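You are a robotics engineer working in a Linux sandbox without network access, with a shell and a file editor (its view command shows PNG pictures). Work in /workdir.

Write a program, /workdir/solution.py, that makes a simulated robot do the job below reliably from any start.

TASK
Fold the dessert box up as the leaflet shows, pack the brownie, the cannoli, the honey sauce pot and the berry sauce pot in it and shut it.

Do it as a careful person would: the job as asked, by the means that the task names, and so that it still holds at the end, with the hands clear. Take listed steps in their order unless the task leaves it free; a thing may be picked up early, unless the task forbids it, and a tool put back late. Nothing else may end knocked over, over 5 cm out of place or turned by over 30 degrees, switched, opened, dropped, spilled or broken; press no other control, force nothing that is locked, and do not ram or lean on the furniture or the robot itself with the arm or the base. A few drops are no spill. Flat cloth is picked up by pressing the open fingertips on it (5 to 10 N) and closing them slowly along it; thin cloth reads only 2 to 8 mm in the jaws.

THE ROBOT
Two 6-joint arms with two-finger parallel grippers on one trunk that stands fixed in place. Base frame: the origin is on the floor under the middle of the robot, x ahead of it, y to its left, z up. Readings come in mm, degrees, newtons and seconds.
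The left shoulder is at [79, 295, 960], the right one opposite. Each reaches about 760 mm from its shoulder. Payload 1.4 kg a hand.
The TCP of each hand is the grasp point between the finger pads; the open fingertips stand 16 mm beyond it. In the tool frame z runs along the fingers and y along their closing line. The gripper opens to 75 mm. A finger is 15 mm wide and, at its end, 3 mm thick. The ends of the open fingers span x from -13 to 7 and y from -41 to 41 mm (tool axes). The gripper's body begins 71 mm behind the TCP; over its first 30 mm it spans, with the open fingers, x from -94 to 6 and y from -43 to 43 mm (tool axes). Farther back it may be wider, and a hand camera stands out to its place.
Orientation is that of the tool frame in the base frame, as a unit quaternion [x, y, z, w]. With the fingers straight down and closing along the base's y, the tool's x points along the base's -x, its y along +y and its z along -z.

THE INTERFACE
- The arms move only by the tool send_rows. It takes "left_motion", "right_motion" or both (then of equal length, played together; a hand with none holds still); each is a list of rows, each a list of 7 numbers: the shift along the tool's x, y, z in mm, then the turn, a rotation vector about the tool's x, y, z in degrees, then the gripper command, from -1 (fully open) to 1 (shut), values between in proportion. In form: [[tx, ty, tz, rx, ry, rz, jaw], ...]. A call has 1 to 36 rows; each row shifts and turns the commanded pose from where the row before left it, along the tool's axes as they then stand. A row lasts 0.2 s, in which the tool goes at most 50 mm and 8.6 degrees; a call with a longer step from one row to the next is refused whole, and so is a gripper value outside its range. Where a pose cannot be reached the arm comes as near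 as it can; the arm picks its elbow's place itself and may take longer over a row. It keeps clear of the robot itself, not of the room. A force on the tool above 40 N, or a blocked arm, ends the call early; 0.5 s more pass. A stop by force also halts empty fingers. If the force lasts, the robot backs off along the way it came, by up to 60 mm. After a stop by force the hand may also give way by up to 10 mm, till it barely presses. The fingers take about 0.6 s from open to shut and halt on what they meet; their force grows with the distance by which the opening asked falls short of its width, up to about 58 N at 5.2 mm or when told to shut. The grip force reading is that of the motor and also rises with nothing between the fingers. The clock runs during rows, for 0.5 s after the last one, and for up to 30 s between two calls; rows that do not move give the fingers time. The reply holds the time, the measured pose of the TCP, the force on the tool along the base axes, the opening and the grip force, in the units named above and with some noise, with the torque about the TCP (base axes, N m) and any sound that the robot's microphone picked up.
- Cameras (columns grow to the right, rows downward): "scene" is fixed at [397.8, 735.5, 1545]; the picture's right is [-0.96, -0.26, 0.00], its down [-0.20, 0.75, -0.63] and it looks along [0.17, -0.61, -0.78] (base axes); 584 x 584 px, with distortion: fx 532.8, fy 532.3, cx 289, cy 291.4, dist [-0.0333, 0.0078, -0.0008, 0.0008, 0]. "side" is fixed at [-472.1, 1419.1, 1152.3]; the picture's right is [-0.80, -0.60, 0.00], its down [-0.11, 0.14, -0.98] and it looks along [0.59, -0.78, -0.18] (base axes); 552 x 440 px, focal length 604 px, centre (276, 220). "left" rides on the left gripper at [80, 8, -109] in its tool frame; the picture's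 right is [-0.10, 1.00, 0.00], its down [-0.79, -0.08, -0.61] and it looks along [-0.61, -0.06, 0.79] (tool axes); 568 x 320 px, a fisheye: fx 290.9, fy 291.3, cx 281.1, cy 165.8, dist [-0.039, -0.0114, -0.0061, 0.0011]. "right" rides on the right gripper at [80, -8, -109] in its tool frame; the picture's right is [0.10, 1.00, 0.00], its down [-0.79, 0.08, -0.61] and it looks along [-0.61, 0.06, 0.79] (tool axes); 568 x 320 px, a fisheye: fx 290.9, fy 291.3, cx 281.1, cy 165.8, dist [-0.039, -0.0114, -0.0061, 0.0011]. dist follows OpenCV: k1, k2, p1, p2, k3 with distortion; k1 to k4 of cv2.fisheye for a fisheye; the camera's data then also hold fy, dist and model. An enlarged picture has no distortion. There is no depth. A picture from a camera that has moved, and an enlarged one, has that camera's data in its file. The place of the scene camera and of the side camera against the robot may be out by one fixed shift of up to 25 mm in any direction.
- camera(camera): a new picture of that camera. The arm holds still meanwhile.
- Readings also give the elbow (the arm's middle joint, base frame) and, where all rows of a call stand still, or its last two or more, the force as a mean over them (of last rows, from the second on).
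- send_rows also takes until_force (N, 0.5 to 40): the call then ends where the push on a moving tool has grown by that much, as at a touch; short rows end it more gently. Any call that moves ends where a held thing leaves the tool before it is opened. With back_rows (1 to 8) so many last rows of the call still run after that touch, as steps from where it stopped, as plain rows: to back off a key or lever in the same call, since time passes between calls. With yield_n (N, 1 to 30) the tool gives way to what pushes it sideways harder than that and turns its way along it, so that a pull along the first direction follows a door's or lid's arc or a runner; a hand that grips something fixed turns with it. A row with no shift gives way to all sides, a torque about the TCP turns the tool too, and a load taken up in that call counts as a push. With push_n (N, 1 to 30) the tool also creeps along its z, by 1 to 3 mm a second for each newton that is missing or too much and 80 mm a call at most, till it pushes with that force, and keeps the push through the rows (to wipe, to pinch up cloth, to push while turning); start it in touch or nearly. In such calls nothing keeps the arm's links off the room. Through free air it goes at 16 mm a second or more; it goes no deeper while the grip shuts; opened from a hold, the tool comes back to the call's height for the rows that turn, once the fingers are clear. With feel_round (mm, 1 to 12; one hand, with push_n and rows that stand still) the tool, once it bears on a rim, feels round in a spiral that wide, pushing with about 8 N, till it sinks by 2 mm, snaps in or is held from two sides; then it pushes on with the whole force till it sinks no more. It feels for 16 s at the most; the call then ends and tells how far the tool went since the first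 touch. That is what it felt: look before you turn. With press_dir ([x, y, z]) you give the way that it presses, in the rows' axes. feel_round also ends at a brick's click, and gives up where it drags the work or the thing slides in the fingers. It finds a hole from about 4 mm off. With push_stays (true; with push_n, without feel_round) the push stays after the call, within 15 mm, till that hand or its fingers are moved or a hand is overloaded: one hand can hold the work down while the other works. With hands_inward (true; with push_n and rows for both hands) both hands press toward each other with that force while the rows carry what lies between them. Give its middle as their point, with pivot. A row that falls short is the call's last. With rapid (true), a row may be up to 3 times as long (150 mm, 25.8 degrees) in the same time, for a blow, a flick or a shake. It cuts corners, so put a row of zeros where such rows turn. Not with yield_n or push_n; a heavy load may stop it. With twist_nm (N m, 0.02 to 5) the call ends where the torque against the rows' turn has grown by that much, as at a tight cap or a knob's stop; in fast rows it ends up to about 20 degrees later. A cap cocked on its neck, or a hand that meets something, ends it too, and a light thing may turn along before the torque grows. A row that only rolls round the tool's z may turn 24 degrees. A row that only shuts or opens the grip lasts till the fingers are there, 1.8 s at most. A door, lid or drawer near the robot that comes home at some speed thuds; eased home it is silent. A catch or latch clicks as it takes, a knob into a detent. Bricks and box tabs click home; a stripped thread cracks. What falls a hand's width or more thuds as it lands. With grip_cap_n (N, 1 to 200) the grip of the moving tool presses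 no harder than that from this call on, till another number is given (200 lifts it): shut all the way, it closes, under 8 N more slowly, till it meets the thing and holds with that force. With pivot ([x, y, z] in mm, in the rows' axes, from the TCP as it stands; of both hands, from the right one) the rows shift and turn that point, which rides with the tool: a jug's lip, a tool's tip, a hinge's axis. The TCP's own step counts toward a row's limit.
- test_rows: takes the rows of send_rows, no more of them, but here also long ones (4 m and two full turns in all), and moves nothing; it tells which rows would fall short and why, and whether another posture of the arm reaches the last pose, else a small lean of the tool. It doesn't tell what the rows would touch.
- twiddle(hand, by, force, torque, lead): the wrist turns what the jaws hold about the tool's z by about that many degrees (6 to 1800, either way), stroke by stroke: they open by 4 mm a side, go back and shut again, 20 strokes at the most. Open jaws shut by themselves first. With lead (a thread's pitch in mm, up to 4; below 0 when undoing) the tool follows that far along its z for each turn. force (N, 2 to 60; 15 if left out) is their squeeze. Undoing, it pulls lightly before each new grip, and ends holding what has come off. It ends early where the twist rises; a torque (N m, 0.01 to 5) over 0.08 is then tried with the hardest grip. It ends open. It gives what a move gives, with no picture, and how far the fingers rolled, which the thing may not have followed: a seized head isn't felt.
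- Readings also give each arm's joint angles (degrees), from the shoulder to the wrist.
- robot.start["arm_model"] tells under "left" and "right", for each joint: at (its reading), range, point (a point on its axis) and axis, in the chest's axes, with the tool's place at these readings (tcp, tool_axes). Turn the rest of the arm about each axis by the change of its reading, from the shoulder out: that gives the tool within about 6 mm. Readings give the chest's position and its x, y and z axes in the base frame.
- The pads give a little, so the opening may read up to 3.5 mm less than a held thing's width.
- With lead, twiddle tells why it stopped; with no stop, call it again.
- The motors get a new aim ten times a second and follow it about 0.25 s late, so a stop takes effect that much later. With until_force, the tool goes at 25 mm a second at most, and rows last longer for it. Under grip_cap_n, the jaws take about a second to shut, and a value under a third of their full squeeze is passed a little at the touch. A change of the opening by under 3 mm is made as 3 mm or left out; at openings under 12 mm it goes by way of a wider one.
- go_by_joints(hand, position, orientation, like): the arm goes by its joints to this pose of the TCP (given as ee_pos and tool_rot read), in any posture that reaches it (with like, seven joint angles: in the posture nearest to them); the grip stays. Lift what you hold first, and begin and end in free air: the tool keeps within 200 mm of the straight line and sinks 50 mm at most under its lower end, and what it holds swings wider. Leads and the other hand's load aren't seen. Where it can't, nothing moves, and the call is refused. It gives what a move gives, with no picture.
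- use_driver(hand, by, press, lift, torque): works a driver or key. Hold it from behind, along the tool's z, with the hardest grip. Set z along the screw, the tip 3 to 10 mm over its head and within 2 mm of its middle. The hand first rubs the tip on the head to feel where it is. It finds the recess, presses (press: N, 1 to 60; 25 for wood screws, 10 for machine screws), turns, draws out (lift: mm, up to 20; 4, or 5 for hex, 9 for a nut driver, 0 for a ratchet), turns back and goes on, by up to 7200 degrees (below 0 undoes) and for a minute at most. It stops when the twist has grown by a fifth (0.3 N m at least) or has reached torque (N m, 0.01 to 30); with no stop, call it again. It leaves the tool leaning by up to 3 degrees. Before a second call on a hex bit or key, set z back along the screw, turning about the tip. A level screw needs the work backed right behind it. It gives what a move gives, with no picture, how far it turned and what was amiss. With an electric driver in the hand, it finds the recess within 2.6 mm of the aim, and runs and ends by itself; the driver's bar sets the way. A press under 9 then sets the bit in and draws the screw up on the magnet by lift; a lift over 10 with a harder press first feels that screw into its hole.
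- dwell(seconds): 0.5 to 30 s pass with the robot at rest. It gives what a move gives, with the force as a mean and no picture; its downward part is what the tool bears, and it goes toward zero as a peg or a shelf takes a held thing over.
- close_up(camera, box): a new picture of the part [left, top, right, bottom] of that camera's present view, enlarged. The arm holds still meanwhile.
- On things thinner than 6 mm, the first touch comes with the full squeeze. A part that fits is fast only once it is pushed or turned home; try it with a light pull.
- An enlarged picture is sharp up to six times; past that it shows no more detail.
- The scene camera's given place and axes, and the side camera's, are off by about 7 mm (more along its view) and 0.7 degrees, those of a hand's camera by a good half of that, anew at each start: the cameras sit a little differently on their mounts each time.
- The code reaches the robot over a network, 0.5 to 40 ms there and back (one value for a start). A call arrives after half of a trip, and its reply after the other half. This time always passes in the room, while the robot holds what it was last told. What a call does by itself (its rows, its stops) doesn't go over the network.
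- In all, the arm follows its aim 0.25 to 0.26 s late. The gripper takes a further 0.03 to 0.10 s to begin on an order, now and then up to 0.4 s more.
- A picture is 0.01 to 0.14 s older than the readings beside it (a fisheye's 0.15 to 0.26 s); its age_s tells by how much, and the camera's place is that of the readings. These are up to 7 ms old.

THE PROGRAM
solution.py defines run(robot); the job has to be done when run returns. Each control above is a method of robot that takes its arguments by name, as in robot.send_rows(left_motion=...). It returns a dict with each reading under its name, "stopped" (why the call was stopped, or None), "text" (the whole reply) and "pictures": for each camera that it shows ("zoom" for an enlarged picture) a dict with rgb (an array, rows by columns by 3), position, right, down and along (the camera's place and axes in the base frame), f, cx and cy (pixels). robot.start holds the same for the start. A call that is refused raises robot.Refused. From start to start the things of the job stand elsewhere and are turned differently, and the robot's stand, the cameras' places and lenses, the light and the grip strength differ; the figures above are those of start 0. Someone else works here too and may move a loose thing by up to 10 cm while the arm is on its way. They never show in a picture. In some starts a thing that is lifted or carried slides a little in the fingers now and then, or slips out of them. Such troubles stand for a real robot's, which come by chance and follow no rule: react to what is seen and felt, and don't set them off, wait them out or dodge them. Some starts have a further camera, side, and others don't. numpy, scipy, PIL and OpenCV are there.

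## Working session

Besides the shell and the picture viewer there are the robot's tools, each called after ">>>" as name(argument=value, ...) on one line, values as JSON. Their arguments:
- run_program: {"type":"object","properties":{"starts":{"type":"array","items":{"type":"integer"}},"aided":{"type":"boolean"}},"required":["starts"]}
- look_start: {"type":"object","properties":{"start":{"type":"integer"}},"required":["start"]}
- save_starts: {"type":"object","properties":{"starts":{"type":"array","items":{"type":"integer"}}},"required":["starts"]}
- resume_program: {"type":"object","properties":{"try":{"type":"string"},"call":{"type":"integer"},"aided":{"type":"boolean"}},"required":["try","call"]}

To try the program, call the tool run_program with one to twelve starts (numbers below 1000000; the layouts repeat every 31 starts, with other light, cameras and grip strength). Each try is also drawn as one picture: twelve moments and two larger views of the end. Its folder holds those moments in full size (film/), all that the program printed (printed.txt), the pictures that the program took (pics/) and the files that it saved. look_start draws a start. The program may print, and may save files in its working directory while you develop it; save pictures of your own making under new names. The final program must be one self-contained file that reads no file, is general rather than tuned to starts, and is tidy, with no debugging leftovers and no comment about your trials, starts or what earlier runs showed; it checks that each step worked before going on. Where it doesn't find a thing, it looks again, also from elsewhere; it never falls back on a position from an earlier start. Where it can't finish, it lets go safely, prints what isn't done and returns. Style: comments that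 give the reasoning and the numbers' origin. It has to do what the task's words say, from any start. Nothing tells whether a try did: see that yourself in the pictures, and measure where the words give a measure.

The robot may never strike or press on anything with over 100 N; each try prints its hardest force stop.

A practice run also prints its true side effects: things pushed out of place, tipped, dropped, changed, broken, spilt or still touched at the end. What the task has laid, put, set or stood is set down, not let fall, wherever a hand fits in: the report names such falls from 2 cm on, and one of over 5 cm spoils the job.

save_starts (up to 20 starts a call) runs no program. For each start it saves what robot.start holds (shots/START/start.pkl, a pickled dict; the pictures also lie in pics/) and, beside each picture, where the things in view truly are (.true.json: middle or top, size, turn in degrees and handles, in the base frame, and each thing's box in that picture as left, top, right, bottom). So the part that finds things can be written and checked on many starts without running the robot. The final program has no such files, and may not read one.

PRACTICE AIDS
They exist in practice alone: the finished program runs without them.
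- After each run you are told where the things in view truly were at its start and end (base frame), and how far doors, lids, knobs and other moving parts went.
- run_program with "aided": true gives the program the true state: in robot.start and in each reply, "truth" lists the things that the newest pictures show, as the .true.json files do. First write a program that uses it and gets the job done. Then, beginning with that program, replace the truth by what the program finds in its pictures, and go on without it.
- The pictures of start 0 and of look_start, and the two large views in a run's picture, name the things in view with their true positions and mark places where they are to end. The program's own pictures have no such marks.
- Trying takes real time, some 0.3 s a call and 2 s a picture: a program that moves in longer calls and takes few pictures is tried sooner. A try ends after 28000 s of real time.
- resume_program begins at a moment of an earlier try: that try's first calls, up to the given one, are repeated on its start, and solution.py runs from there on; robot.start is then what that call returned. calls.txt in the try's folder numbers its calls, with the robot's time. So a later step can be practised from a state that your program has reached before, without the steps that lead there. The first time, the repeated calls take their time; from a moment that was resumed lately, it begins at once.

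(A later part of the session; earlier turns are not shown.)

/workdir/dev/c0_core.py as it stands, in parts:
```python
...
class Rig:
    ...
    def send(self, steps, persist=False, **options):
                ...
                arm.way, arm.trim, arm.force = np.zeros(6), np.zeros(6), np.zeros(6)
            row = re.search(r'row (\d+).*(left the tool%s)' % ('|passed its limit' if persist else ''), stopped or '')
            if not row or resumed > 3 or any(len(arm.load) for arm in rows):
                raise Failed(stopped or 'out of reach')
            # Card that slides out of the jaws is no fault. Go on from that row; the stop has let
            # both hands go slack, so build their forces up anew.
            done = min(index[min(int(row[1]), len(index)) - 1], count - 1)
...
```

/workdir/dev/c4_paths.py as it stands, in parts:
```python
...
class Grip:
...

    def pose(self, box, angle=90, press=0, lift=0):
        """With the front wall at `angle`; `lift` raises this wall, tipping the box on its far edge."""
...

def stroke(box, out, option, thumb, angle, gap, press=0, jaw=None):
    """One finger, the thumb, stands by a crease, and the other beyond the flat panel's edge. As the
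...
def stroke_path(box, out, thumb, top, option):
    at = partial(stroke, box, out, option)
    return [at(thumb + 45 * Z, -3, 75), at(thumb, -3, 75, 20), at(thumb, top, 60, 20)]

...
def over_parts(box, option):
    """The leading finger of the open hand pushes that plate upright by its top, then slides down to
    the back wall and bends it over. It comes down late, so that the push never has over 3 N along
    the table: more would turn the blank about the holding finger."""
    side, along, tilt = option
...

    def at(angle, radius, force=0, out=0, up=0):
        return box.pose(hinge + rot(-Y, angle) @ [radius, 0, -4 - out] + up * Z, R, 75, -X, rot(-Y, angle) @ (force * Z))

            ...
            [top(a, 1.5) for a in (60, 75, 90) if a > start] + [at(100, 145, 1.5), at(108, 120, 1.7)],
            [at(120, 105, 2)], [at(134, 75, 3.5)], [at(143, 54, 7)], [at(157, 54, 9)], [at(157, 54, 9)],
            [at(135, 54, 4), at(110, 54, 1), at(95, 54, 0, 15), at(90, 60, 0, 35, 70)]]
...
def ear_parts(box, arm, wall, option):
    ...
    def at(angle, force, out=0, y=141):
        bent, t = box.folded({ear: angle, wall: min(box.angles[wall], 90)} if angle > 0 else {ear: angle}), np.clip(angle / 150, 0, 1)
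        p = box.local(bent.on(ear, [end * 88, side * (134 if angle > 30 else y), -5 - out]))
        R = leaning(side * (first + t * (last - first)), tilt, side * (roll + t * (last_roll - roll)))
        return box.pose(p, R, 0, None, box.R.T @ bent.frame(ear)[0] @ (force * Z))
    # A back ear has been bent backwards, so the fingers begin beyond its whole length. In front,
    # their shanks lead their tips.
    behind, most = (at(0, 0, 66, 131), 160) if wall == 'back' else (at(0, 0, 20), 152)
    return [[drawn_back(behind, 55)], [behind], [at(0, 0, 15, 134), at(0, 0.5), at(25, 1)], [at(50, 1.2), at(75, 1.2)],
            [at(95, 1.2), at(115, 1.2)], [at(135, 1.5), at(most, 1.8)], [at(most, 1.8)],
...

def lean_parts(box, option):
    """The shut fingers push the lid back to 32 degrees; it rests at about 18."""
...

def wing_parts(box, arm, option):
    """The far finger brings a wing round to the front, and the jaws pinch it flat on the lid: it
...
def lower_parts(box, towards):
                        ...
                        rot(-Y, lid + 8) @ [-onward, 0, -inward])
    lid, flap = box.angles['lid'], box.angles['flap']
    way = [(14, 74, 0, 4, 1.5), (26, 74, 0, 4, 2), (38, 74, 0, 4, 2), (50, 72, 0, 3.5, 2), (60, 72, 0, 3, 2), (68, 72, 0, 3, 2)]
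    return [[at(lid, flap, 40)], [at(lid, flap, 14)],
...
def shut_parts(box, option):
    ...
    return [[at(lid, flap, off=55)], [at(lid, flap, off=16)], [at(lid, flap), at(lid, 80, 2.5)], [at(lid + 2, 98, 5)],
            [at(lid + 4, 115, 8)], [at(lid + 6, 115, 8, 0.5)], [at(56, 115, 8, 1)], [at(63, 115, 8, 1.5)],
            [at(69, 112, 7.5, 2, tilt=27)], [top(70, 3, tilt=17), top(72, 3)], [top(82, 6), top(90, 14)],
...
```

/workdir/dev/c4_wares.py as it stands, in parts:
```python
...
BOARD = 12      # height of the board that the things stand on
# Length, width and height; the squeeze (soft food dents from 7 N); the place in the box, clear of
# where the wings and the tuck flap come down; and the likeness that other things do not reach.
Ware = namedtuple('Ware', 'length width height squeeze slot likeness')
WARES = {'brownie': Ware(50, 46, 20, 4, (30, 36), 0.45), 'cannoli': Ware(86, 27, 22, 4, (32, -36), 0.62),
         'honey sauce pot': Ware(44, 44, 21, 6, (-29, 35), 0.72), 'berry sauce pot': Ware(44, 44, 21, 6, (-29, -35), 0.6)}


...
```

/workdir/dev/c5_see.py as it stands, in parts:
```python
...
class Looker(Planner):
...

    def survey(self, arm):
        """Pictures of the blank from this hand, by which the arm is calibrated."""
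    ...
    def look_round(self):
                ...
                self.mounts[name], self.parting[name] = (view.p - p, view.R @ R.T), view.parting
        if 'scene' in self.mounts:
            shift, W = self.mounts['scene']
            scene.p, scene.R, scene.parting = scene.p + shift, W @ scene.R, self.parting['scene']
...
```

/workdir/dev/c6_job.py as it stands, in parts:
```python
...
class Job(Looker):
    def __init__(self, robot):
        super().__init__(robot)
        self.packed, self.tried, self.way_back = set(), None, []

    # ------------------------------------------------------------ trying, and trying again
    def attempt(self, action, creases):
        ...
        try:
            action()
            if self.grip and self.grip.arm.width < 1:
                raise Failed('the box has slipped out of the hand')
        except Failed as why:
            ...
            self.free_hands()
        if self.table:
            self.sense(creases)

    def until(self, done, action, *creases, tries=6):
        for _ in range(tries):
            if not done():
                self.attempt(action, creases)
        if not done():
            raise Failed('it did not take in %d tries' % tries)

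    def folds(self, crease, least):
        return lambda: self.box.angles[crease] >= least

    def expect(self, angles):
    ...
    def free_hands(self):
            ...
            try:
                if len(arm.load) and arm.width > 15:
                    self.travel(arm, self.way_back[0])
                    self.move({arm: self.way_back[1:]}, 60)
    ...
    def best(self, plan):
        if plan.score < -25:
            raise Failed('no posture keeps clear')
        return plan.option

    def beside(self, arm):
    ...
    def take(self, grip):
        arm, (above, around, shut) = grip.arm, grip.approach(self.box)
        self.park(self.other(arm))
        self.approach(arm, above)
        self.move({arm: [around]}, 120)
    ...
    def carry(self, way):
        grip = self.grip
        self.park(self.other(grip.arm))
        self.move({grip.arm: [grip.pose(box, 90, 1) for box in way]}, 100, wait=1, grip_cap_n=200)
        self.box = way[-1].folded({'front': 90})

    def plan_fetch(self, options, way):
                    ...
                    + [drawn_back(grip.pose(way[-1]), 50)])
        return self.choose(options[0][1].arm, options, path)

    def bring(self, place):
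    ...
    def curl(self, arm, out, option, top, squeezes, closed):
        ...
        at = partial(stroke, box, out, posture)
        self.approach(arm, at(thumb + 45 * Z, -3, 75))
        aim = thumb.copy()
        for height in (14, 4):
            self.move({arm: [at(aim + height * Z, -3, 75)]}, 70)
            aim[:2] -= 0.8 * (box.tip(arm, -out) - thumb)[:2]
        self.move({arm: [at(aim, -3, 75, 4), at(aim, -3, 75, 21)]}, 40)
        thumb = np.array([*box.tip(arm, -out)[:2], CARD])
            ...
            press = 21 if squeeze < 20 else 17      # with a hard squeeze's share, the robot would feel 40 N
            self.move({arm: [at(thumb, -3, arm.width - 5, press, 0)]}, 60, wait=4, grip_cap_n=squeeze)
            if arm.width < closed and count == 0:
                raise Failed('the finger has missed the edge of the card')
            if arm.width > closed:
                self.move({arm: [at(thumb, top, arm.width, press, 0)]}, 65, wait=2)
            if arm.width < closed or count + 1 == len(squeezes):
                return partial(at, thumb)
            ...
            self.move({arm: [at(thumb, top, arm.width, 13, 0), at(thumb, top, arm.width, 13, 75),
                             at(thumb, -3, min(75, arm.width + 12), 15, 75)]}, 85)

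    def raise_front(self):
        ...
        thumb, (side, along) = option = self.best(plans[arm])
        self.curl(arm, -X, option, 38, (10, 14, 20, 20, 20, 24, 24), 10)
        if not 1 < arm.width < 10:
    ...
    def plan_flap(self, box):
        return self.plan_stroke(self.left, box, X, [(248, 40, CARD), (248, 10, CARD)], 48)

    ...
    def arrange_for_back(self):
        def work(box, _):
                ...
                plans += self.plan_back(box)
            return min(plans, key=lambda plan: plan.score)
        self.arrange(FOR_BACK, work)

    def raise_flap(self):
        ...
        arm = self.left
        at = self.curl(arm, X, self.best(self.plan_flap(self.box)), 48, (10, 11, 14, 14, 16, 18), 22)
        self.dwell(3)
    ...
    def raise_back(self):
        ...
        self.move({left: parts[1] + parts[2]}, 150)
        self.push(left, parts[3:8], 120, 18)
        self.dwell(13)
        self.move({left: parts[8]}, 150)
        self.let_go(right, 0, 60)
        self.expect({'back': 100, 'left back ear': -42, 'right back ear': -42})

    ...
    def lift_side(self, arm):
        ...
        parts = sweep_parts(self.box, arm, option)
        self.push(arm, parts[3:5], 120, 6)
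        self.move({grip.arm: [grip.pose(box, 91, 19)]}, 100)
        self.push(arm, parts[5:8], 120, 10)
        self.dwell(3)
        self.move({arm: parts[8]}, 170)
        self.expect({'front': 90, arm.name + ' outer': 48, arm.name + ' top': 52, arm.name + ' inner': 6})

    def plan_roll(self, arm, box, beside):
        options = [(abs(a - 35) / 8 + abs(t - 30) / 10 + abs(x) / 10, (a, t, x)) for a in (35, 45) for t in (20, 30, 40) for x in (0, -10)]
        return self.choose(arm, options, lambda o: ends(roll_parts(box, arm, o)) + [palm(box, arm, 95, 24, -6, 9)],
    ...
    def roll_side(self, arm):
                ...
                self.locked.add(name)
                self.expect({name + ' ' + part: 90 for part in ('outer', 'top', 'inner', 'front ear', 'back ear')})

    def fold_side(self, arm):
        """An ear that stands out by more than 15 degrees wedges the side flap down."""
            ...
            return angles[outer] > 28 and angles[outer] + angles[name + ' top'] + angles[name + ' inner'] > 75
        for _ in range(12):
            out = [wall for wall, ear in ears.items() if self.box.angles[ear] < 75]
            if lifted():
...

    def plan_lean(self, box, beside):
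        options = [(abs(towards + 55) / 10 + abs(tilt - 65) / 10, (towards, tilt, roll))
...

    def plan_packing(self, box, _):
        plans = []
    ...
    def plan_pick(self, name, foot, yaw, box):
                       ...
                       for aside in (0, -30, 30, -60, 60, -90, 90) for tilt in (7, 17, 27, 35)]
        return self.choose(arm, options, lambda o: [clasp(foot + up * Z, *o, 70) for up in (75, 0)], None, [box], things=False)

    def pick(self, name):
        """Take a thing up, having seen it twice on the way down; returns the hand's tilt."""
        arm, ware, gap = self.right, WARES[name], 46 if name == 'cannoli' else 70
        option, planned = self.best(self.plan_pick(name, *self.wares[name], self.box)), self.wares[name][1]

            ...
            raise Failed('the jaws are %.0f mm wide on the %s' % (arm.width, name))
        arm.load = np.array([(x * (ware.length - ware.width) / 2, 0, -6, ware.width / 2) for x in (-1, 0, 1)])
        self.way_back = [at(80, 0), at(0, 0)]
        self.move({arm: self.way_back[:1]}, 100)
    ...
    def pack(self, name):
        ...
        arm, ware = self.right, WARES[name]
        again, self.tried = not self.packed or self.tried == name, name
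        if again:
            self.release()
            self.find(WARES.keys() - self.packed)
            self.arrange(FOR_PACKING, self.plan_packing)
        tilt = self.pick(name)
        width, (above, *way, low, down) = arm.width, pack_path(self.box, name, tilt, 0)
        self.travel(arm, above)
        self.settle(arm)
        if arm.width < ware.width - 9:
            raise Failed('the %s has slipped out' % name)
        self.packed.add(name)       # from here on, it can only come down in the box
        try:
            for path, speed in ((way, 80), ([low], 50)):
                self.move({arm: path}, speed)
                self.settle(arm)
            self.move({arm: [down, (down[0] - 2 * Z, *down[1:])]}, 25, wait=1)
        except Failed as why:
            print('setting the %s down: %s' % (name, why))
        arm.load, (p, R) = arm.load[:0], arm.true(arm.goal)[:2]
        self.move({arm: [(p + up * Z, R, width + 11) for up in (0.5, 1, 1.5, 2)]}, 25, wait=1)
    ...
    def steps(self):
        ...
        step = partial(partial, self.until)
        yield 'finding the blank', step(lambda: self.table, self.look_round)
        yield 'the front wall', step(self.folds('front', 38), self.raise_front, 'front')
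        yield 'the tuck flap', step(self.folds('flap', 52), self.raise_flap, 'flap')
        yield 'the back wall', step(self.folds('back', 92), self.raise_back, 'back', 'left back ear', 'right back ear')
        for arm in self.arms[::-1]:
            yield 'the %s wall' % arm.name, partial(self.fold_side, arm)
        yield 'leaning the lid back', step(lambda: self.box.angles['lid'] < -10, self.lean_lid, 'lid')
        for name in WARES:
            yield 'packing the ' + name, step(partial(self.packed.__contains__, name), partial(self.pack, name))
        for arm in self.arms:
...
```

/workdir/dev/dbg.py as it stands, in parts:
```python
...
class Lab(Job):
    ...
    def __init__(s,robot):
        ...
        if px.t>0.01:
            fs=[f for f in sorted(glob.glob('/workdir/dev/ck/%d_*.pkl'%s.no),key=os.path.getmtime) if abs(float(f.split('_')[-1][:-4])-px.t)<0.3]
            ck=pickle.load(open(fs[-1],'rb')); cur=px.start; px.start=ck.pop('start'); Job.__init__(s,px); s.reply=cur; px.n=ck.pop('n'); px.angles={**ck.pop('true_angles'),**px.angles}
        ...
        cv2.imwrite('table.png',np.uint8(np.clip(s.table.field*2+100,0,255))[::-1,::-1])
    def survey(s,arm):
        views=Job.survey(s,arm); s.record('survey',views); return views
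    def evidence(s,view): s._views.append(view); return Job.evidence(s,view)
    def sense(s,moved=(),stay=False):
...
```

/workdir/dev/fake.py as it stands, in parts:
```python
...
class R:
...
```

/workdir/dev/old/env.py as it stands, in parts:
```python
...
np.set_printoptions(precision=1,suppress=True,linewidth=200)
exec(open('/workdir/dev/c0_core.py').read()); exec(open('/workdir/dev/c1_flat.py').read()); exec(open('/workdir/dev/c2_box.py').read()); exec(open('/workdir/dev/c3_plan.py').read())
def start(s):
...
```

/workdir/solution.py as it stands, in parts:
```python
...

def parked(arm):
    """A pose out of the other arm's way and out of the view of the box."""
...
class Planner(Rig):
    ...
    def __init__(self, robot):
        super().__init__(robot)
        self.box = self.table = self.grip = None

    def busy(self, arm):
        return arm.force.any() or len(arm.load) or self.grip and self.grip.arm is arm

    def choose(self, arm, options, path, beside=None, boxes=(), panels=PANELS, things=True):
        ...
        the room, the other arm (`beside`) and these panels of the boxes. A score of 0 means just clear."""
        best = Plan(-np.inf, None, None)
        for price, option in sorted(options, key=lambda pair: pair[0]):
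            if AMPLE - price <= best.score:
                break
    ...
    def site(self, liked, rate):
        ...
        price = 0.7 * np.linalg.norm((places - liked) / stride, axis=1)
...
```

```bash
cd /workdir; export OMP_NUM_THREADS=1 OPENBLAS_NUM_THREADS=1; dev/my.sh 71 38 "finding" | head -14; python3 dev/lg.py 71 38 94 112 l | cut -c1-130; sed -n '/^class Table/,$p' dev/c2_flat.py; grep -n "def blank_moved" -A12 dev/c2_flat.py
```

```text
== 38
# finding the blank
trying again: the blank has been moved
found [426.7 236.2 -11.2] T [6.4 2.3 -0.2] edge 296.0 ['scene', 'side'] cpu 3
 5 attempt (426,236,-11) off(0,1,0) call 67 t106
# the front wall
 !! 90 curl row 8 (left hand): the held thing left the tool; 
 7 attempt (415,222,-14) off(1,3,-1) F=90 call 95 t167
# the tuck flap
 site (400,146,50) 11/19 n12
 !! 100 let_go row 2 (left hand): the force on the tool passed its limit at 40 N 
 8 attempt (415,129,47) off(16,-16,-3) F=70 tuck=-0 call 104 t192
 site (415,166,50) 12/34 n4
 10 release (415,162,49) off(0,-3,-1) F=70 
95 167 mark:2323 L(-64,42,11) e(1,-8,6)/5 f(0,0,-6) F(1,5,18) w3 box(415,223,-14) t2
96 180 regain:312 L(-63,44,11) e(1,-11,6)/5 f(0,0,-6) F(0,4,18) w2 box(415,220,-13) t2
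97 182 travel:1128 L(-63,42,11) e(2,-11,6)/5 f(0,0,-6) F(0,4,18) w2 box(415,220,-14) t2
98 186 carry:1754 L(-64,46,15) e(-6,-17,9)/5 f(0,0,-1) F(-3,8,9) w2 box(412,120,45) t3 F=92
99 187 release:1746 L(-63,46,16) e(-6,-18,10)/5 f(0,0,0) F(-2,9,8) w2 box(412,120,46) t3
100 188 let_go:375 L(-72,48,12) e(-11,9,-59)/4 f(0,0,0) F(0,-1,-1) w40 box(415,125,46) rO=0 F=69
101 190 let_go:375 L(-73,29,78) e(-1,0,-1)/0 f(0,0,0) F(-1,1,-3) w60 box(417,129,48)
104 192 mark:2323 L(-73,29,79) e(-1,0,0)/0 f(0,0,0) F(0,0,-3) w60 
105 198 regain:312 L(-73,28,79) e(-1,0,0)/0 f(0,0,0) F(1,-4,1) w60 
106 201 travel:1128 L(-75,64,91) e(0,-1,0)/0 f(0,0,0) F(0,-6,-1) w38 
109 203 take:1730 L(-76,42,29) e(0,5,-3)/1 f(0,0,0) F(0,5,2) w38 
110 203 take:1731 L(-74,37,33) e(1,0,0)/0 f(0,0,0) F(1,0,-4) w38 
111 205 take:1732 L(-65,36,38) e(0,-2,3)/0 f(0,0,0) F(-1,1,-4) w2 box(418,129,48) t1 F=88
112 206 take:1736 L(-65,34,38) e(1,-1,3)/0 f(0,0,-4) F(-1,2,-2) w2 box(417,131,47) t1
class Table:
    """Where the table is bare, and where its near edge runs."""

    def __init__(self, blue, box):
        blue = cv2.morphologyEx(blue.astype(np.uint8), cv2.MORPH_OPEN, np.ones((3, 3), np.uint8))
        near = np.abs(GRID[0, :, 1] - box.p[1]) < 450
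        self.edge = np.percentile(GRID[blue[:, near & blue.any(0)].argmax(0), 0, 0], 25)
        free = blue | cv2.dilate(covered(box), np.ones((5, 5), np.uint8)) | (GRID[..., 0] < self.edge + 12)
        # Specks that are too small to be things are glare.
        taken = cv2.morphologyEx(1 - free.astype(np.uint8), cv2.MORPH_OPEN, np.ones((5, 5), np.uint8))
        self.field = CELL * (cv2.distanceTransform(1 - taken, cv2.DIST_L2, 5) - cv2.distanceTransform(taken, cv2.DIST_L2, 5))

    def clearance(self, points):
        """Distance of points from the other things. These count as high as the board (14) at their
        rim, and as the board with its load (38) from 15 mm farther in."""
        beside = map_coordinates(self.field, ((points - GRID[0, 0])[:, :2] / CELL).T, order=1, mode='nearest')
        steps = [(beside + inset, points[:, 2] - TABLE - height) for inset, height in ((0, 14), (15, 38))]
        return np.min([np.where(up > 0, np.hypot(np.maximum(d, 0), up), d) for d, up in steps], 0)

    def room_for(self, box):
        """Clearance of the box from the other things; its floor may jut 15 mm over the edge."""
        corners = box([(x, y, 0) for x, y in PANELS['floor'][3]])
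        return min(self.clearance(box.outline()).min(), corners[:, 0].min() - self.edge + 35)
72:def blank_moved(box, before, after):
73-    """Whether card and table have changed places round the blank between two pictures of one camera."""
74-    change = np.abs(tint(from_above(before)) - tint(from_above(after))) > 0.2
75-    change = cv2.morphologyEx(np.uint8(change), cv2.MORPH_OPEN, np.ones((3, 3), np.uint8))
76-    return (change * cv2.dilate(covered(box), np.ones((11, 11), np.uint8))).sum() * CELL ** 2 > 3500
77-
78-
79-def find_rim(view, points, normals, reach):
80-    """Look across each model point for the step from pale card to the bluer table."""
81-    pixels = view.project(points)
82-    along = view.project(points + cross(normals, Z)) - pixels
83-    across = along[:, ::-1] * [-1, 1] / np.linalg.norm(along, axis=1)[:, None]
84-    across *= np.sign((across * (view.project(points + normals) - pixels)).sum(1))[:, None]
```

View /workdir/runs/071_start38/table.png

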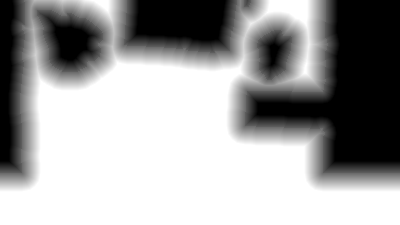

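```bash
cd /workdir; cp -r dev/c[0-9]_*.py dev/old/ 2>/dev/null; cat dev/edit.py; cat > /tmp/e.py <<'E'
exec(open('/workdir/dev/edit.py').read())
# ---- survey
s=open('/workdir/dev/c2_flat.py').read(); i=s.index('def blank_moved'); j=s.index('def find_rim'); open('/workdir/dev/c2_flat.py','w').write(s[:i]+s[j:])
s=open('/workdir/dev/c5_see.py').read(); i=s.index('    def survey(self, arm):'); j=s.index("        if 'scene' in self.mounts:\n            shift")
s=s[:i]+'''    def survey(self, arm, postures, views):
        """Add pictures of the blank from these postures to those by which the arm is calibrated."""
        while postures:
            q = postures.pop(int(np.argmin([np.abs(q - arm.goal).max() for q in postures])))
            self.swing(arm, [q], wait=2)
            view = self.look(arm)
            if fit_camera(view, self.box, (40, 25, 16, 8, 4, 3) if len(views) < 2 else (12, 6, 3)):
                views.append(view)
                calibrate(arm, views, self.box)
        self.swing(arm, [arm.solve(*parked(arm), arm.goal)])

    def look_round(self):
        """Find the blank, calibrate arms and cameras against it, and map the table."""
        for arm in self.arms:
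            arm.errors = np.zeros(len(ERRORS))
        first = [self.look(arm) for arm in self.arms]
        self.move({arm: [parked(arm)] for arm in self.arms}, 240)
        scene = View(self.robot.camera(camera='scene')['pictures']['scene'])
        self.box, self.mounts = find_blank(first + [scene]), {}
        if self.box is None:
            raise Failed('the blank is not in sight')
        # The right hand looks first and last; if the blank is moved meanwhile, its pictures disagree.
        views, postures = {arm: [] for arm in self.arms}, self.viewpoints(self.right)
        self.survey(self.right, postures[:3], views[self.right])
        self.survey(self.left, self.viewpoints(self.left), views[self.left])
        enlarged = [self.enlarged(name, self.box([90, 0, 0]), 330) for name in self.fixed]
        self.survey(self.right, postures[3:], views[self.right])
        if any(len(views[arm]) < 4 or calibrate(arm, views[arm], self.box) > 2.5 for arm in self.arms):
            raise Failed('the pictures of the blank disagree')
        # The first guess of the blank's place is some cm out, which both arms' errors have taken up.
        for _ in range(2):
            errors = np.mean([arm.errors for arm in self.arms], 0)
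            xy = (self.box.p - MIDDLE - errors[6:9]) @ rot(Z, errors[11]) + MIDDLE
            self.box = Box((*xy[:2], self.box.place[2] - errors[11]))
            for arm in self.arms:
                calibrate(arm, views[arm], self.box)
        seen = [view for arm in self.arms for view in views[arm]]
        for view in seen:
            view.p, view.R = camera_place(view, view.arm.errors)
        self.parting = {arm.name: np.median([view.parting for view in views[arm]]) for arm in self.arms}
        for view in enlarged:
            p, R = view.p, view.R
            if fit_camera(view, self.box, (50, 30, 16, 8, 4, 3), (15, 0.7)):
                self.mounts[view.name], self.parting[view.name] = (view.p - p, view.R @ R.T), view.parting
'''+s[j:]
open('/workdir/dev/c5_see.py','w').write(s)
sub('dbg.py',"""    def survey(s,arm):
        views=Job.survey(s,arm); s.record('survey',views); return views
""","""    def survey(s,arm,postures,views):
        Job.survey(s,arm,postures,views)
        if len(views)>3: s.record('survey',views)
""")
# ---- stops
sub('c0_core.py',"""(left the tool%s)' % (""","""(left the tool|blocked%s)' % (""")
sub('c0_core.py',"""            # Card that slides out of the jaws is no fault. Go on from that row; the stop has let
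            # both hands go slack, so build their forces up anew.""","""            # Card that slides out of the jaws is no fault, nor is a soft arm that lags. Go on from
            # that row; the stop has let both hands go slack, so build their forces up anew.""")
# ---- paths
sub('c4_paths.py',"""    def pose(self, box, angle=90, press=0, lift=0):""","""    def __repr__(self):
        return str((self.arm.name, self.wall, self.side, self.along, self.at))

    def pose(self, box, angle=90, press=0, lift=0):""")
sub('c4_paths.py',"""[at(thumb + 45 * Z, -3, 75), at(thumb, -3, 75, 20),""","""[at(thumb + 45 * Z, DIP, 75), at(thumb, DIP, 75, 20),""")
sub('c4_paths.py',"""def stroke(box, out,""","""DIP = -4.5      # a stroke begins at this angle, which presses the outer finger on the table


def stroke(box, out,""")
sub('c4_paths.py',"""    the back wall and bends it over. It comes down late, so that the push never has over 3 N along
    the table: more would turn the blank about the holding finger.\"\"\"""","""    the back wall and bends it over. It comes down late, as a low push would turn the blank about
    the holding finger; but before the ears meet the table, or the lid would bend instead.\"\"\"""")
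sub('c4_paths.py',"""    def at(angle, radius, force=0, out=0, up=0):
        return box.pose(hinge + rot(-Y, angle) @ [radius, 0, -4 - out] + up * Z, R, 75, -X, rot(-Y, angle) @ (force * Z))""",
"""    def at(angle, radius, force=0, out=0, up=0, inward=0):
        W = rot(-Y, angle)
        return box.pose(hinge + W @ [radius, 0, -4 - out] + up * Z, R, 75, -X, W @ [-inward, 0, force])""")
sub('c4_paths.py',"""            [at(120, 105, 2)], [at(134, 75, 3.5)], [at(143, 54, 7)], [at(157, 54, 9)], [at(157, 54, 9)],""",
"""            [at(120, 100, 2, inward=0.7)], [at(129, 72, 3.5, inward=1.5)], [at(135, 55, 5.5, inward=1.5)],
            [at(143, 54, 8, inward=1)], [at(157, 54, 10)], [at(157, 54, 10)],""")
sub('c4_paths.py',"""[end * 88, side * (134 if angle > 30 else y), -5 - out]))""","""[end * (88 if wall == 'front' else 85), side * (134 if angle > 30 else y), -5 - out]))""")
sub('c4_paths.py',"""    # A back ear has been bent backwards, so the fingers begin beyond its whole length. In front,
    # their shanks lead their tips.
    behind, most = (at(0, 0, 66, 131), 160) if wall == 'back' else (at(0, 0, 20), 152)
    return [[drawn_back(behind, 55)], [behind], [at(0, 0, 15, 134), at(0, 0.5), at(25, 1)], [at(50, 1.2), at(75, 1.2)],""",
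"""    # A back ear has been bent backwards, so the fingers begin beyond its whole length and well
    # within its end. They push low, or its wall would lean in and wedge it on the side flap.
    if wall == 'back':
        (behind, *near), most = (at(0, 0, 66, 121), at(0, 0, 38, 121), at(0, 0, 15, 131)), 160
    else:
        (behind, *near), most = (at(0, 0, 20), at(0, 0, 15, 134)), 152
    return [[drawn_back(behind, 55)], [behind], [*near, at(0, 0.5), at(25, 1)], [at(50, 1.2), at(75, 1.2)],""")
s=open('/workdir/dev/c4_paths.py').read(); i=s.index('def lean_parts'); j=s.index('def wing_parts')
s=s[:i]+'''def lean_parts(box, arm, loose, option):
    """The shut fingers push the lid back to 32 degrees; it rests at about 15. A back wall that is
    still loose gives instead, and then rests some 6 degrees farther back."""
    def at(angle, force=0.0, off=0):
        bent = box.folded({'lid': 0, 'back': 90 + 0.75 * angle} if loose else {'lid': angle, 'back': 90})
        p = box.local(bent.on('lid', [128 + 70, arm.side * 66, CARD + 3 + off]))
        return box.pose(p, leaning(*option), 0, None, rot(-Y, angle) @ ((0.6 if loose else 1) * force * X))
    now = max(box.angles['lid'] + box.angles['back'] - 90, 0)
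    clear = drawn_back(at(now, 0, 25), 50)
    return [[clear], [at(now, 0, 15)], [at(0), at(-16, 3.5)], [at(-30, 4)], [at(-32, 4)], [at(-18, 1), at(-8, 0, 15), clear]]


'''+s[j:]
open('/workdir/dev/c4_paths.py','w').write(s)
sub('c4_paths.py',"""            [at(lid + 4, 115, 8)], [at(lid + 6, 115, 8, 0.5)], [at(56, 115, 8, 1)], [at(63, 115, 8, 1.5)],""",
"""            [at(lid + 4, 115, 8)], [at(lid + 6, 115, 8, 0.5)], [at(max(lid + 6, 56), 115, 8, 1)], [at(63, 115, 8, 1.5)],""")
sub('c4_paths.py',"""    lid, flap = box.angles['lid'], box.angles['flap']
    return [[at(lid, flap, off=55)]""","""    lid, flap = min(box.angles['lid'], 57), box.angles['flap']
    return [[at(lid, flap, off=55)]""")
# ---- planner
sub('c3_plan.py',"""def parked(arm):""","""def crowding(arm, step, distance):
    \"\"\"How far the hand, at this step of a path, falls short of keeping 12 mm from something.\"\"\"
    p, R, gap, _ = step
    balls = hand_balls(gap, arm.side)
    return max(0, 12 - (distance(balls[:, :3] @ R.T + p) - balls[:, 3]).min())


def parked(arm):""")
sub('c3_plan.py',"""        self.box = self.table = self.grip = None
""","""        self.box = self.table = self.grip = None
        # What has failed would fail again in the same way. So these options and places of the box,
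        # from the earlier tries at the present step, cost more.
        self.options, self.places = [], []
""")
sub('c3_plan.py',"""        best = Plan(-np.inf, None, None)
""","""        best = Plan(-np.inf, None, None)
        options = [(price + 5 * self.options.count(repr(option)), option) for price, option in options]
""")
sub('c3_plan.py',"""        price[0] = -8
""","""        price[0] = -8
        for tried in self.places[1:]:
            price += 20 * (np.linalg.norm((places - tried) / stride, axis=1) < 2)
""")
# ---- job
J='c6_job.py'
sub(J,"""        self.packed, self.tried, self.way_back = set(), None, []
""","""        self.packed, self.way_back = set(), []
        self.tries = {}     # of each step: the options and places tried so far
        self.snagged = 0    # how often a side flap has caught on a wing of the lid
""")
sub(J,"""        try:
            action()
            if self.grip and""","""        self.options, self.places = self.tries.setdefault(repr(action), ([], []))
        try:
            action()
            if self.grip and""")
sub(J,"""        if self.table:
            self.sense(creases)

""","""        if self.table:
            self.sense(creases)
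            self.places.append(self.box.place)

""")
sub(J,"""        for _ in range(tries):
            if not done():
                self.attempt(action, creases)
        if not done():
            raise Failed('it did not take in %d tries' % tries)

    def folds(self, crease, least):
        return lambda: self.box.angles[crease] >= least
""","""        for count in range(tries + 1):
            if done(count):
                return
            if count < tries:
                self.attempt(action, creases)
        raise Failed('it did not take in %d tries' % tries)

    def folds(self, crease, least):
        \"\"\"The pictures give an angle to a few degrees, so each further try earns some benefit of doubt.\"\"\"
        return lambda count: self.box.angles[crease] >= least - 2 * max(count - 1, 0)
""")
sub(J,"""            raise Failed('no posture keeps clear')
""","""            raise Failed('no posture keeps clear')
        self.options += map(repr, plan.option if isinstance(plan.option, list) else [plan.option])
""")
sub(J,"""                if len(arm.load) and arm.width > 15:
""","""                if len(arm.load):
""")
sub(J,"""        arm, (above, around, shut) = grip.arm, grip.approach(self.box)
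""","""        arm, (above, around, shut) = grip.arm, grip.approach(self.box)
        self.options.append(repr(grip))
""")
sub(J,"""        self.park(self.other(grip.arm))
        self.move({grip.arm: [grip.pose(box, 90, 1)""","""        self.park(self.other(grip.arm))
        if grip.arm.lost:
            self.regain(grip.arm)
        self.move({grip.arm: [grip.pose(box, 90, 1)""")
sub(J,"""        return self.choose(options[0][1].arm, options, path)
""","""        arm, from_lid = options[0][1].arm, partial(self.box.distance, names=UPPER)
        return self.choose(arm, [(price + max(crowding(arm, step, from_lid) for step in grip.approach(self.box)), grip)
                                 for price, grip in options], path)
""")
sub(J,"""        self.approach(arm, at(thumb + 45 * Z, -3, 75))""","""        self.approach(arm, at(thumb + 45 * Z, DIP, 75))""")
sub(J,"""[at(aim + height * Z, -3, 75)]""","""[at(aim + height * Z, DIP, 75)]""")
sub(J,"""[at(aim, -3, 75, 4), at(aim, -3, 75, 21)]""","""[at(aim, DIP, 75, 4), at(aim, DIP, 75, 21)]""")
sub(J,"""[at(thumb, -3, arm.width - 5, press, 0)]""","""[at(thumb, DIP, arm.width - 5, press, 0)]""")
sub(J,"""            if arm.width < closed or count + 1 == len(squeezes):""","""            if arm.width < min(closed, 22) and count == 0 and max(box.angles['front' if out[0] < 0 else 'flap'], 0) < 20:
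                raise Failed('the finger has slipped off the edge of the card')
            if arm.width < closed or count + 1 == len(squeezes):""".replace("min(closed, 22)","22").replace("max(box.angles['front' if out[0] < 0 else 'flap'], 0)","box.angles['front' if out[0] < 0 else 'flap']"))
sub(J,"""at(thumb, -3, min(75, arm.width + 12), 15, 75)""","""at(thumb, DIP, min(75, arm.width + 12), 15, 75)""")
sub(J,"(10, 14, 20, 20, 20, 24, 24)","(13, 14, 20, 20, 20, 24, 24)")
sub(J,"(10, 11, 14, 14, 16, 18)","(13, 13, 14, 14, 16, 18)")
sub(J,"[(248, 40, CARD), (248, 10, CARD)]","[(246, 40, CARD), (246, 10, CARD)]")
sub(J,"""            return min(plans, key=lambda plan: plan.score)
        self.arrange(FOR_BACK, work)""","""            plan = min(plans, key=lambda plan: plan.score)
            return plan._replace(score=plan.score - max(372 - box.p[0], 0) / 1.5)      # a folded arm presses badly
        self.arrange(FOR_BACK, work)""")
sub(J,"""        self.push(left, parts[3:8], 120, 18)
        self.dwell(13)
        self.move({left: parts[8]}, 150)""","""        self.push(left, parts[3:9], 120, 19)
        self.dwell(6)       # sets it at about 88; beyond 90, its ears and the lid's wings get in the way
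        self.move({left: parts[9]}, 150)""")
sub(J,"self.expect({'back': 100,","self.expect({'back': 97,")
sub(J,"""        self.push(arm, parts[3:5], 120, 6)
        self.move({grip.arm: [grip.pose(box, 91, 19)]}, 100)
""","""        self.push(arm, parts[3:5], 120, 6)
        held_back = np.linalg.norm(arm.true(arm.goal)[0] - arm.pose()[0])
        self.move({grip.arm: [grip.pose(box, 91, 19)]}, 100)
        if held_back > 13 and self.snagged < 2:     # it is about 3 otherwise
            self.snagged += 1
            self.move({arm: [parts[3][0], parts[2][0], parts[0][0]]}, 150)
            self.lean_lid(arm)
            raise Failed('the side flap has caught on the wing')
""")
sub(J,"""                self.expect({name + ' ' + part: 90 for part in ('outer', 'top', 'inner', 'front ear', 'back ear')})
""","""                self.expect({name + ' ' + part: 90 for part in ('outer', 'top', 'inner', 'front ear', 'back ear')})
                self.expect({'front': 90, 'back': 89, 'lid': self.box.angles['lid']})
""".replace(", 'lid': self.box.angles['lid']",""))
sub(J,"""        for _ in range(12):
            out =""","""        if self.box.angles['lid'] > (3 if self.locked else 8):      # its wing would catch the side flap
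            self.attempt(partial(self.lean_lid, arm), ['lid'] if self.locked else ['back', 'lid'])
        for _ in range(14):
            out =""")
s=open('/workdir/dev/'+J).read(); i=s.index('    def plan_lean'); j=s.index('    def plan_packing')
s=s[:i]+'''    def plan_lean(self, arm, box, beside):
        options = [(abs(towards - 55) / 10 + abs(tilt - 65) / 10, (-arm.side * towards, tilt, roll))
                   for towards in (55, 45, 65) for tilt in (65, 55, 75) for roll in (0, 30, -30)]
        return self.choose(arm, options, lambda o: ends(lean_parts(box, arm, not self.locked, o)), beside,
                           [box.folded({'lid': -32})], [arm.name + ' top', arm.name + ' wing', 'flap'])

    def lean_lid(self, arm):
        self.arrange(FOR_FLAP[arm.name], partial(self.plan_lean, arm), *self.holder(arm))
        parts = lean_parts(self.box, arm, not self.locked, self.best(self.plan_lean(arm, self.box, self.beside(arm))))
        self.travel(arm, parts[0][0])
        self.move({arm: parts[1]}, 120)
        self.push(arm, parts[2:5], 80, 8)
        self.dwell(5)
        self.move({arm: parts[5]}, 120)
        self.expect({'lid': -14} if self.locked else {'back': 78, 'lid': 0})

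    def make_room(self):
        """The tuck flap hangs over the box, in the way of the wrist; so the lid is leant back for packing."""
        for _ in range(2):
            if self.box.angles['lid'] > -9:
                self.attempt(partial(self.lean_lid, self.left), ['lid'])

'''+s[j:]
open('/workdir/dev/'+J,'w').write(s)
sub(J,"""        return self.choose(arm, options, lambda o: [clasp(foot + up * Z, *o, 70) for up in (75, 0)], None, [box], things=False)
""","""        others = [ware_balls(other, *self.wares[other]) for other in WARES.keys() - self.packed - {name}]
        for balls in others:
            options = [(price + crowding(arm, clasp(foot, *o, WARES[name].gap), lambda p: (cdist(p, balls[:, :3]) - balls[:, 3]).min(1)), o)
                       for price, o in options]
        return self.choose(arm, options, lambda o: [clasp(foot + up * Z, *o, 70) for up in (75, 0)], None, [box], things=False)
""")
sub(J,"""        arm, ware, gap = self.right, WARES[name], 46 if name == 'cannoli' else 70
""","""        arm, ware, gap = self.right, WARES[name], WARES[name].gap
""")
sub(J,"""        arm.load = np.array([(x * (ware.length - ware.width) / 2, 0, -6, ware.width / 2) for x in (-1, 0, 1)])
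""","""        arm.load = ware_balls(name, -17 * Z, 0)
""")
sub(J,"""        again, self.tried = not self.packed or self.tried == name, name
        if again:
""","""        if self.places or not self.packed:
""")
sub(J,"""        tilt = self.pick(name)
        width, (above, *way, low, down) = arm.width, pack_path(self.box, name, tilt, 0)
        self.travel(arm, above)
        self.settle(arm)
        if arm.width < ware.width - 9:
            raise Failed('the %s has slipped out' % name)
        self.packed""","""        try:
            tilt = self.pick(name)
            width, (above, *way, low, down) = arm.width, pack_path(self.box, name, tilt, 0)
            self.travel(arm, above)
            self.settle(arm)
            if arm.width < ware.width - 9:
                raise Failed('the %s has slipped out' % name)
        except Failed as why:
            if len(arm.load) and ('left the tool' in str(why) or arm.width < ware.width - 9):
                arm.load = arm.load[:0]
                if (np.abs(self.box.tip(arm)[:2]) < (45, 75)).all():
                    print('the %s has slipped out over the box' % name)
                    self.packed.add(name)
            raise
        self.packed""")
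sub(J,"step(lambda: self.table, self.look_round)","step(lambda _: self.table, self.look_round)")
sub(J,"self.folds('back', 92)","self.folds('back', 88)")
sub(J,"step(lambda: self.box.angles['lid'] < -10, self.lean_lid, 'lid')","self.make_room")
sub(J,"step(partial(self.packed.__contains__, name), partial(self.pack, name))","step(lambda _, name=name: name in self.packed, partial(self.pack, name))")
W='c4_wares.py'
sub(W,"""# Length, width and height; the squeeze (soft food dents from 7 N); the place in the box, clear of
# where the wings and the tuck flap come down; and the likeness that other things do not reach.
Ware = namedtuple('Ware', 'length width height squeeze slot likeness')
WARES = {'brownie': Ware(50, 46, 20, 4, (30, 36), 0.45), 'cannoli': Ware(86, 27, 22, 4, (32, -36), 0.62),
         'honey sauce pot': Ware(44, 44, 21, 6, (-29, 35), 0.72), 'berry sauce pot': Ware(44, 44, 21, 6, (-29, -35), 0.6)}
""","""# Length, width and height; the jaws' gap and squeeze (soft food dents from 7 N); the place in the box,
# clear of where the wings and the tuck flap come down; and the likeness that other things do not reach.
Ware = namedtuple('Ware', 'length width height gap squeeze slot likeness')
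WARES = {'brownie': Ware(50, 46, 20, 70, 4, (30, 36), 0.45),
         'cannoli': Ware(86, 27, 22, 46, 4, (32, -36), 0.62),
         'honey sauce pot': Ware(44, 44, 21, 70, 6, (-29, 35), 0.72),
         'berry sauce pot': Ware(44, 44, 21, 70, 6, (-29, -35), 0.6)}


def ware_balls(name, foot, heading):
    ware = WARES[name]
    half = (ware.length - ware.width) / 2 * rot(Z, heading)[:, 0]
    return np.array([(*foot + 11 * Z + k * half, ware.width / 2) for k in (-1, 0, 1)])
""")
E
python3 /tmp/e.py && ./mk.sh && grep -n "blank_moved\|survey" dev/fake.py dev/ev*.py | head; grep -n "slipped off" -B3 -A3 dev/c6_job.py | cut -c1-150
```

```text
import re
def sub(f,a,b,n=1):
    s=open('/workdir/dev/'+f).read(); assert s.count(a)>=1,(f,a); assert n!=1 or s.count(a)==1,(f,a,s.count(a)); open('/workdir/dev/'+f,'w').write(s.replace(a,b))
201-            if arm.width > closed:
202-                self.move({arm: [at(thumb, top, arm.width, press, 0)]}, 65, wait=2)
203-            if arm.width < 22 and count == 0 and box.angles['front' if out[0] < 0 else 'flap'] < 20:
204:                raise Failed('the finger has slipped off the edge of the card')
205-            if arm.width < closed or count + 1 == len(squeezes):
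206-                return partial(at, thumb)
207-            # The opening thumb bumps down, so the hand eases off first.
```

```bash
cd /workdir; export OMP_NUM_THREADS=1 OPENBLAS_NUM_THREADS=1; cat > /tmp/e.py <<'E'
exec(open('/workdir/dev/edit.py').read())
J='c6_job.py'
sub(J,"""            if arm.width < closed and count == 0:
                raise Failed('the finger has missed the edge of the card')
""","")
sub(J,"""            self.lean_lid(arm)
            raise Failed""","""            self.expect({arm.name + ' outer': 25, 'front': 91})
            self.lean_lid(arm)
            raise Failed""")
E
python3 /tmp/e.py; ./mk.sh; cat dev/fake.py; (time python3 dev/fake.py 0 3) 2>&1 | tail -30 & (python3 dev/fake.py 9 21 2>&1 | tail -30); wait
```

```text
"""Ideal kinematic stand-in: fake.py [v] starts... ; catches reach and planning errors."""
exec(open('/workdir/dev/env.py').read())
from scipy.spatial.transform import Rotation as Rot
import traceback,os
V='v' in sys.argv
STIFF_REAL=STIFF
class R:
    class Refused(Exception): pass
    def __init__(s,st): s.start=st; s.a={h:Arm(h,st) for h in SIDES}; s.r=dict(st); s.r['text']='time_s'; s.r['stopped']=None; s.n=0
    def send_rows(s,**k):
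        s.r=dict(s.r); s.n+=1; s.r['text']=''; fr=sys._getframe(); names=[]
        while fr: names.append(fr.f_code.co_name); fr=fr.f_back
        where=[n for n in names if n not in('send_rows','send','move','swing','push')][:2]
        for h,a in s.a.items():
            rows=k.get(h+'_motion')
            if not rows: continue
            p=np.array(s.r[h+'_ee_pos']); Q=from_quat(s.r[h+'_tool_rot']); n=len(rows); assert n<=36
            for w in rows:
                assert np.linalg.norm(w[:3])<=50 and np.linalg.norm(w[3:6])<=8.6
                p=p+Q@w[:3]; Q=Q@turn(w[3:6]); q=a.solve(p+16*Q[:,2],Q,a.q)
                if q is None: print('  FAKE unreachable',h,where)
                else: a.q=q
                if where[0]=='travel':
                    sw=Sweep(a,[(a.q,20,NO_FORCE)]); J=s.job; d=(sw.to_box(J.box),sw.to_room(J.table),sw.to_arm(resting(J.other(getattr(J,h))))+10)
                    if min(d)<0 and s.warn!=s.n: s.warn=s.n; print('  FAKE travel',h,where,np.round(d))
            s.r[h+'_ee_pos']=list(p); s.r[h+'_tool_rot']=list(Rot.from_matrix(Q).as_quat()); s.r[h+'_joint angles']=list(np.insert(a.q,2,0)); w=(1-rows[-1][6])*37.5
            if w<1:
                if where[0]=='take': w=2.2 if sys._getframe(3).f_locals['grip'].wall=='front' else 9
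                elif where[0]=='curl': w=[55,55,3,3,3][min(4,sys._getframe(3).f_locals.get('count',0))]
                elif 'pack' in names and 'arrange' not in names and h=='right': w=WARES[[f for f in traceback.walk_stack(None) if f[0].f_code.co_name=='pack'][0][0].f_locals['name']].width
                elif s.job.grip and s.job.grip.arm.name==h or 'raise_back' in names or 'raise_front' in names: w=2.2
            s.r[h+'_grip_width']=w
            if 'roll_side' in names and k.get('grip_cap_n')==8: s.r['text']='click click'
        s.r['time_s']+=0.2*n+0.5; return s.r
    warn=0
    def go_by_joints(s,**k): return s.r
    def dwell(s,seconds): s.r['time_s']+=seconds; return s.r
Arm.missing=lambda s:np.zeros(3)
Arm.pose=lambda s:s.true(s.goal)[:2]
EDGE=[340,190,240,190,240,240,240,290,190,190,190,290,290,290,340,190,290,340,240,240,290,240,340,240,190,240,290,240,290,290,240]
def fake_table(s,box):
    st=start(s); T=things(s); vs=[View(st['pictures'][c]) for c in ('scene','left','right')]; vs=[v for v in vs if fit_camera(v,box)]
    blue=np.any([sort_colours(from_above(v),v.parting)[0] for v in vs],0)
    c,h,br=[np.array(T[k]['centre'][:2]) for k in('cannoli','honey sauce pot','brownie')]; yaw=T['cannoli']['yaw']; u=np.array([-sin(yaw),cos(yaw)]); u*=np.sign(u@(h-c)); mid=c+u*112
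    x,y=GRID[...,0],GRID[...,1]; d=GRID[...,:2]-mid; board=(np.abs(d@u)<154)&(np.abs(d@[u[1],-u[0]])<74); e=EDGE[s%31]
    blue=(blue|((x<e+390)&(y>mid[1]-100)&(y<box.p[1]+330))|((x<e+330)&(y>-300))|((x<e+490)&(y>mid[1]+150)&(y<box.p[1]+200)))&~board&(x>=e)
    return Table(blue,box)
class FJ(Job):
    def look_round(s):
        t=things(s.no)['dessert box']; s.box=Box((*t['centre'][:2],t['yaw']+90)); s.move({a:[parked(a)] for a in s.arms},240); s.table=fake_table(s.no,s.box); s.mounts={'scene':0}
    def sense(s,creases=(),stay=False):
        if s.box.angles['back']>92 and 'back' not in creases: s.expect({'back':88})
    def look(s,arm): return None
    def enlarged(s,*a): return 1
    def spot(s,name,*a):
        t=things(s.no)[name]; s.wares[name]=np.array([*t['centre'][:2],752.]),t['yaw']; s.mounts={'scene':0}; return True
    def site(s,liked,rate):
        t=time.time(); sc={}
        def r(b):
            v=rate(b); sc[tuple(b.place)]=v[0]
            if V: print('   ',b.place,round(max(v[0],-99)),round(s.table.room_for(b)),'%.1fs'%(time.time()-t))
            return v
        out=Job.site(s,liked,r); v=sc[tuple(out[0])]; room=s.table.room_for(s.box.at(out[0]))
        if V or v<2 or room<10 or np.abs(out[0]-s.box.place).max()>1: s.log.append('%s(%d,%d,%d):%.0f/%.0f n%d'%(s.stepname,*out[0],v,room,len(sc)))
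        return out
    def best(s,plan):
        if plan.score<0: s.log.append('[%s %.0f]'%(sys._getframe(1).f_code.co_name,plan.score))
        return Job.best(s,plan)
    def take(s,g): s.log.append(g.arm.name[0].upper()); Job.take(s,g)
    def carry(s,w):
        m=min(map(s.table.room_for,w))
        if m<2: s.log.append('{route %.0f}'%m)
        Job.carry(s,w)
def go(no):
    r=R(start(no)); r.job=j=FJ(r); j.no=no; j.log=[]; t=time.time()
    for name,step in j.steps():
        j.stepname=''.join(w[0] for w in name.split() if w!='the')
        if V: print(name,flush=True)
        try: step()
        except Failed as e: j.log.append('FAILED %s: %s'%(name,e)); break
    j.finish(); import resource; print(no,'%ds %dcpu %dMB'%(r.r['time_s'],time.time()-t,resource.getrusage(0).ru_maxrss/1024),*j.log,flush=True)
if __name__=='__main__':
    for a in sys.argv[1:]:
        if a!='v': go(int(a))
9 641s 30cpu 136MB tf(385,146,50):12/61 n1 {route -5} rw(450,295,-16):12/94 n12 L L rw(425,130,11):8/28 n55 R pb(430,70,39):19/28 n4 L R rw(435,110,-20):19/47 n2 L L
21 632s 23cpu 148MB tf(385,146,50):12/54 n2 rw(420,255,-10):12/114 n14 L L rw(410,130,5):11/90 n2 R pb(415,50,27):19/32 n3 L R rw(435,110,-20):19/95 n2 L L
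0 658s 64cpu 136MB [raise_front -2] tf(430,166,50):-3/5 n24 L bw(430,166,50):-3/5 n8 [raise_back -3] rw(420,295,-10):12/34 n9 L L rw(410,150,5):11/32 n4 R pb(445,130,39):11/25 n7 L R rw(435,110,-14):20/23 n3 L L ll(435,170,-20):12/35 n23
3 630s 24cpu 148MB tf(385,146,50):12/53 n2 rw(435,255,-10):12/113 n17 L L rw(410,130,5):11/79 n2 R pb(415,30,15):19/25 n2 L R rw(435,110,-20):19/116 n2 L L

real	1m30.633s
user	1m25.781s
sys	0m0.134s
```

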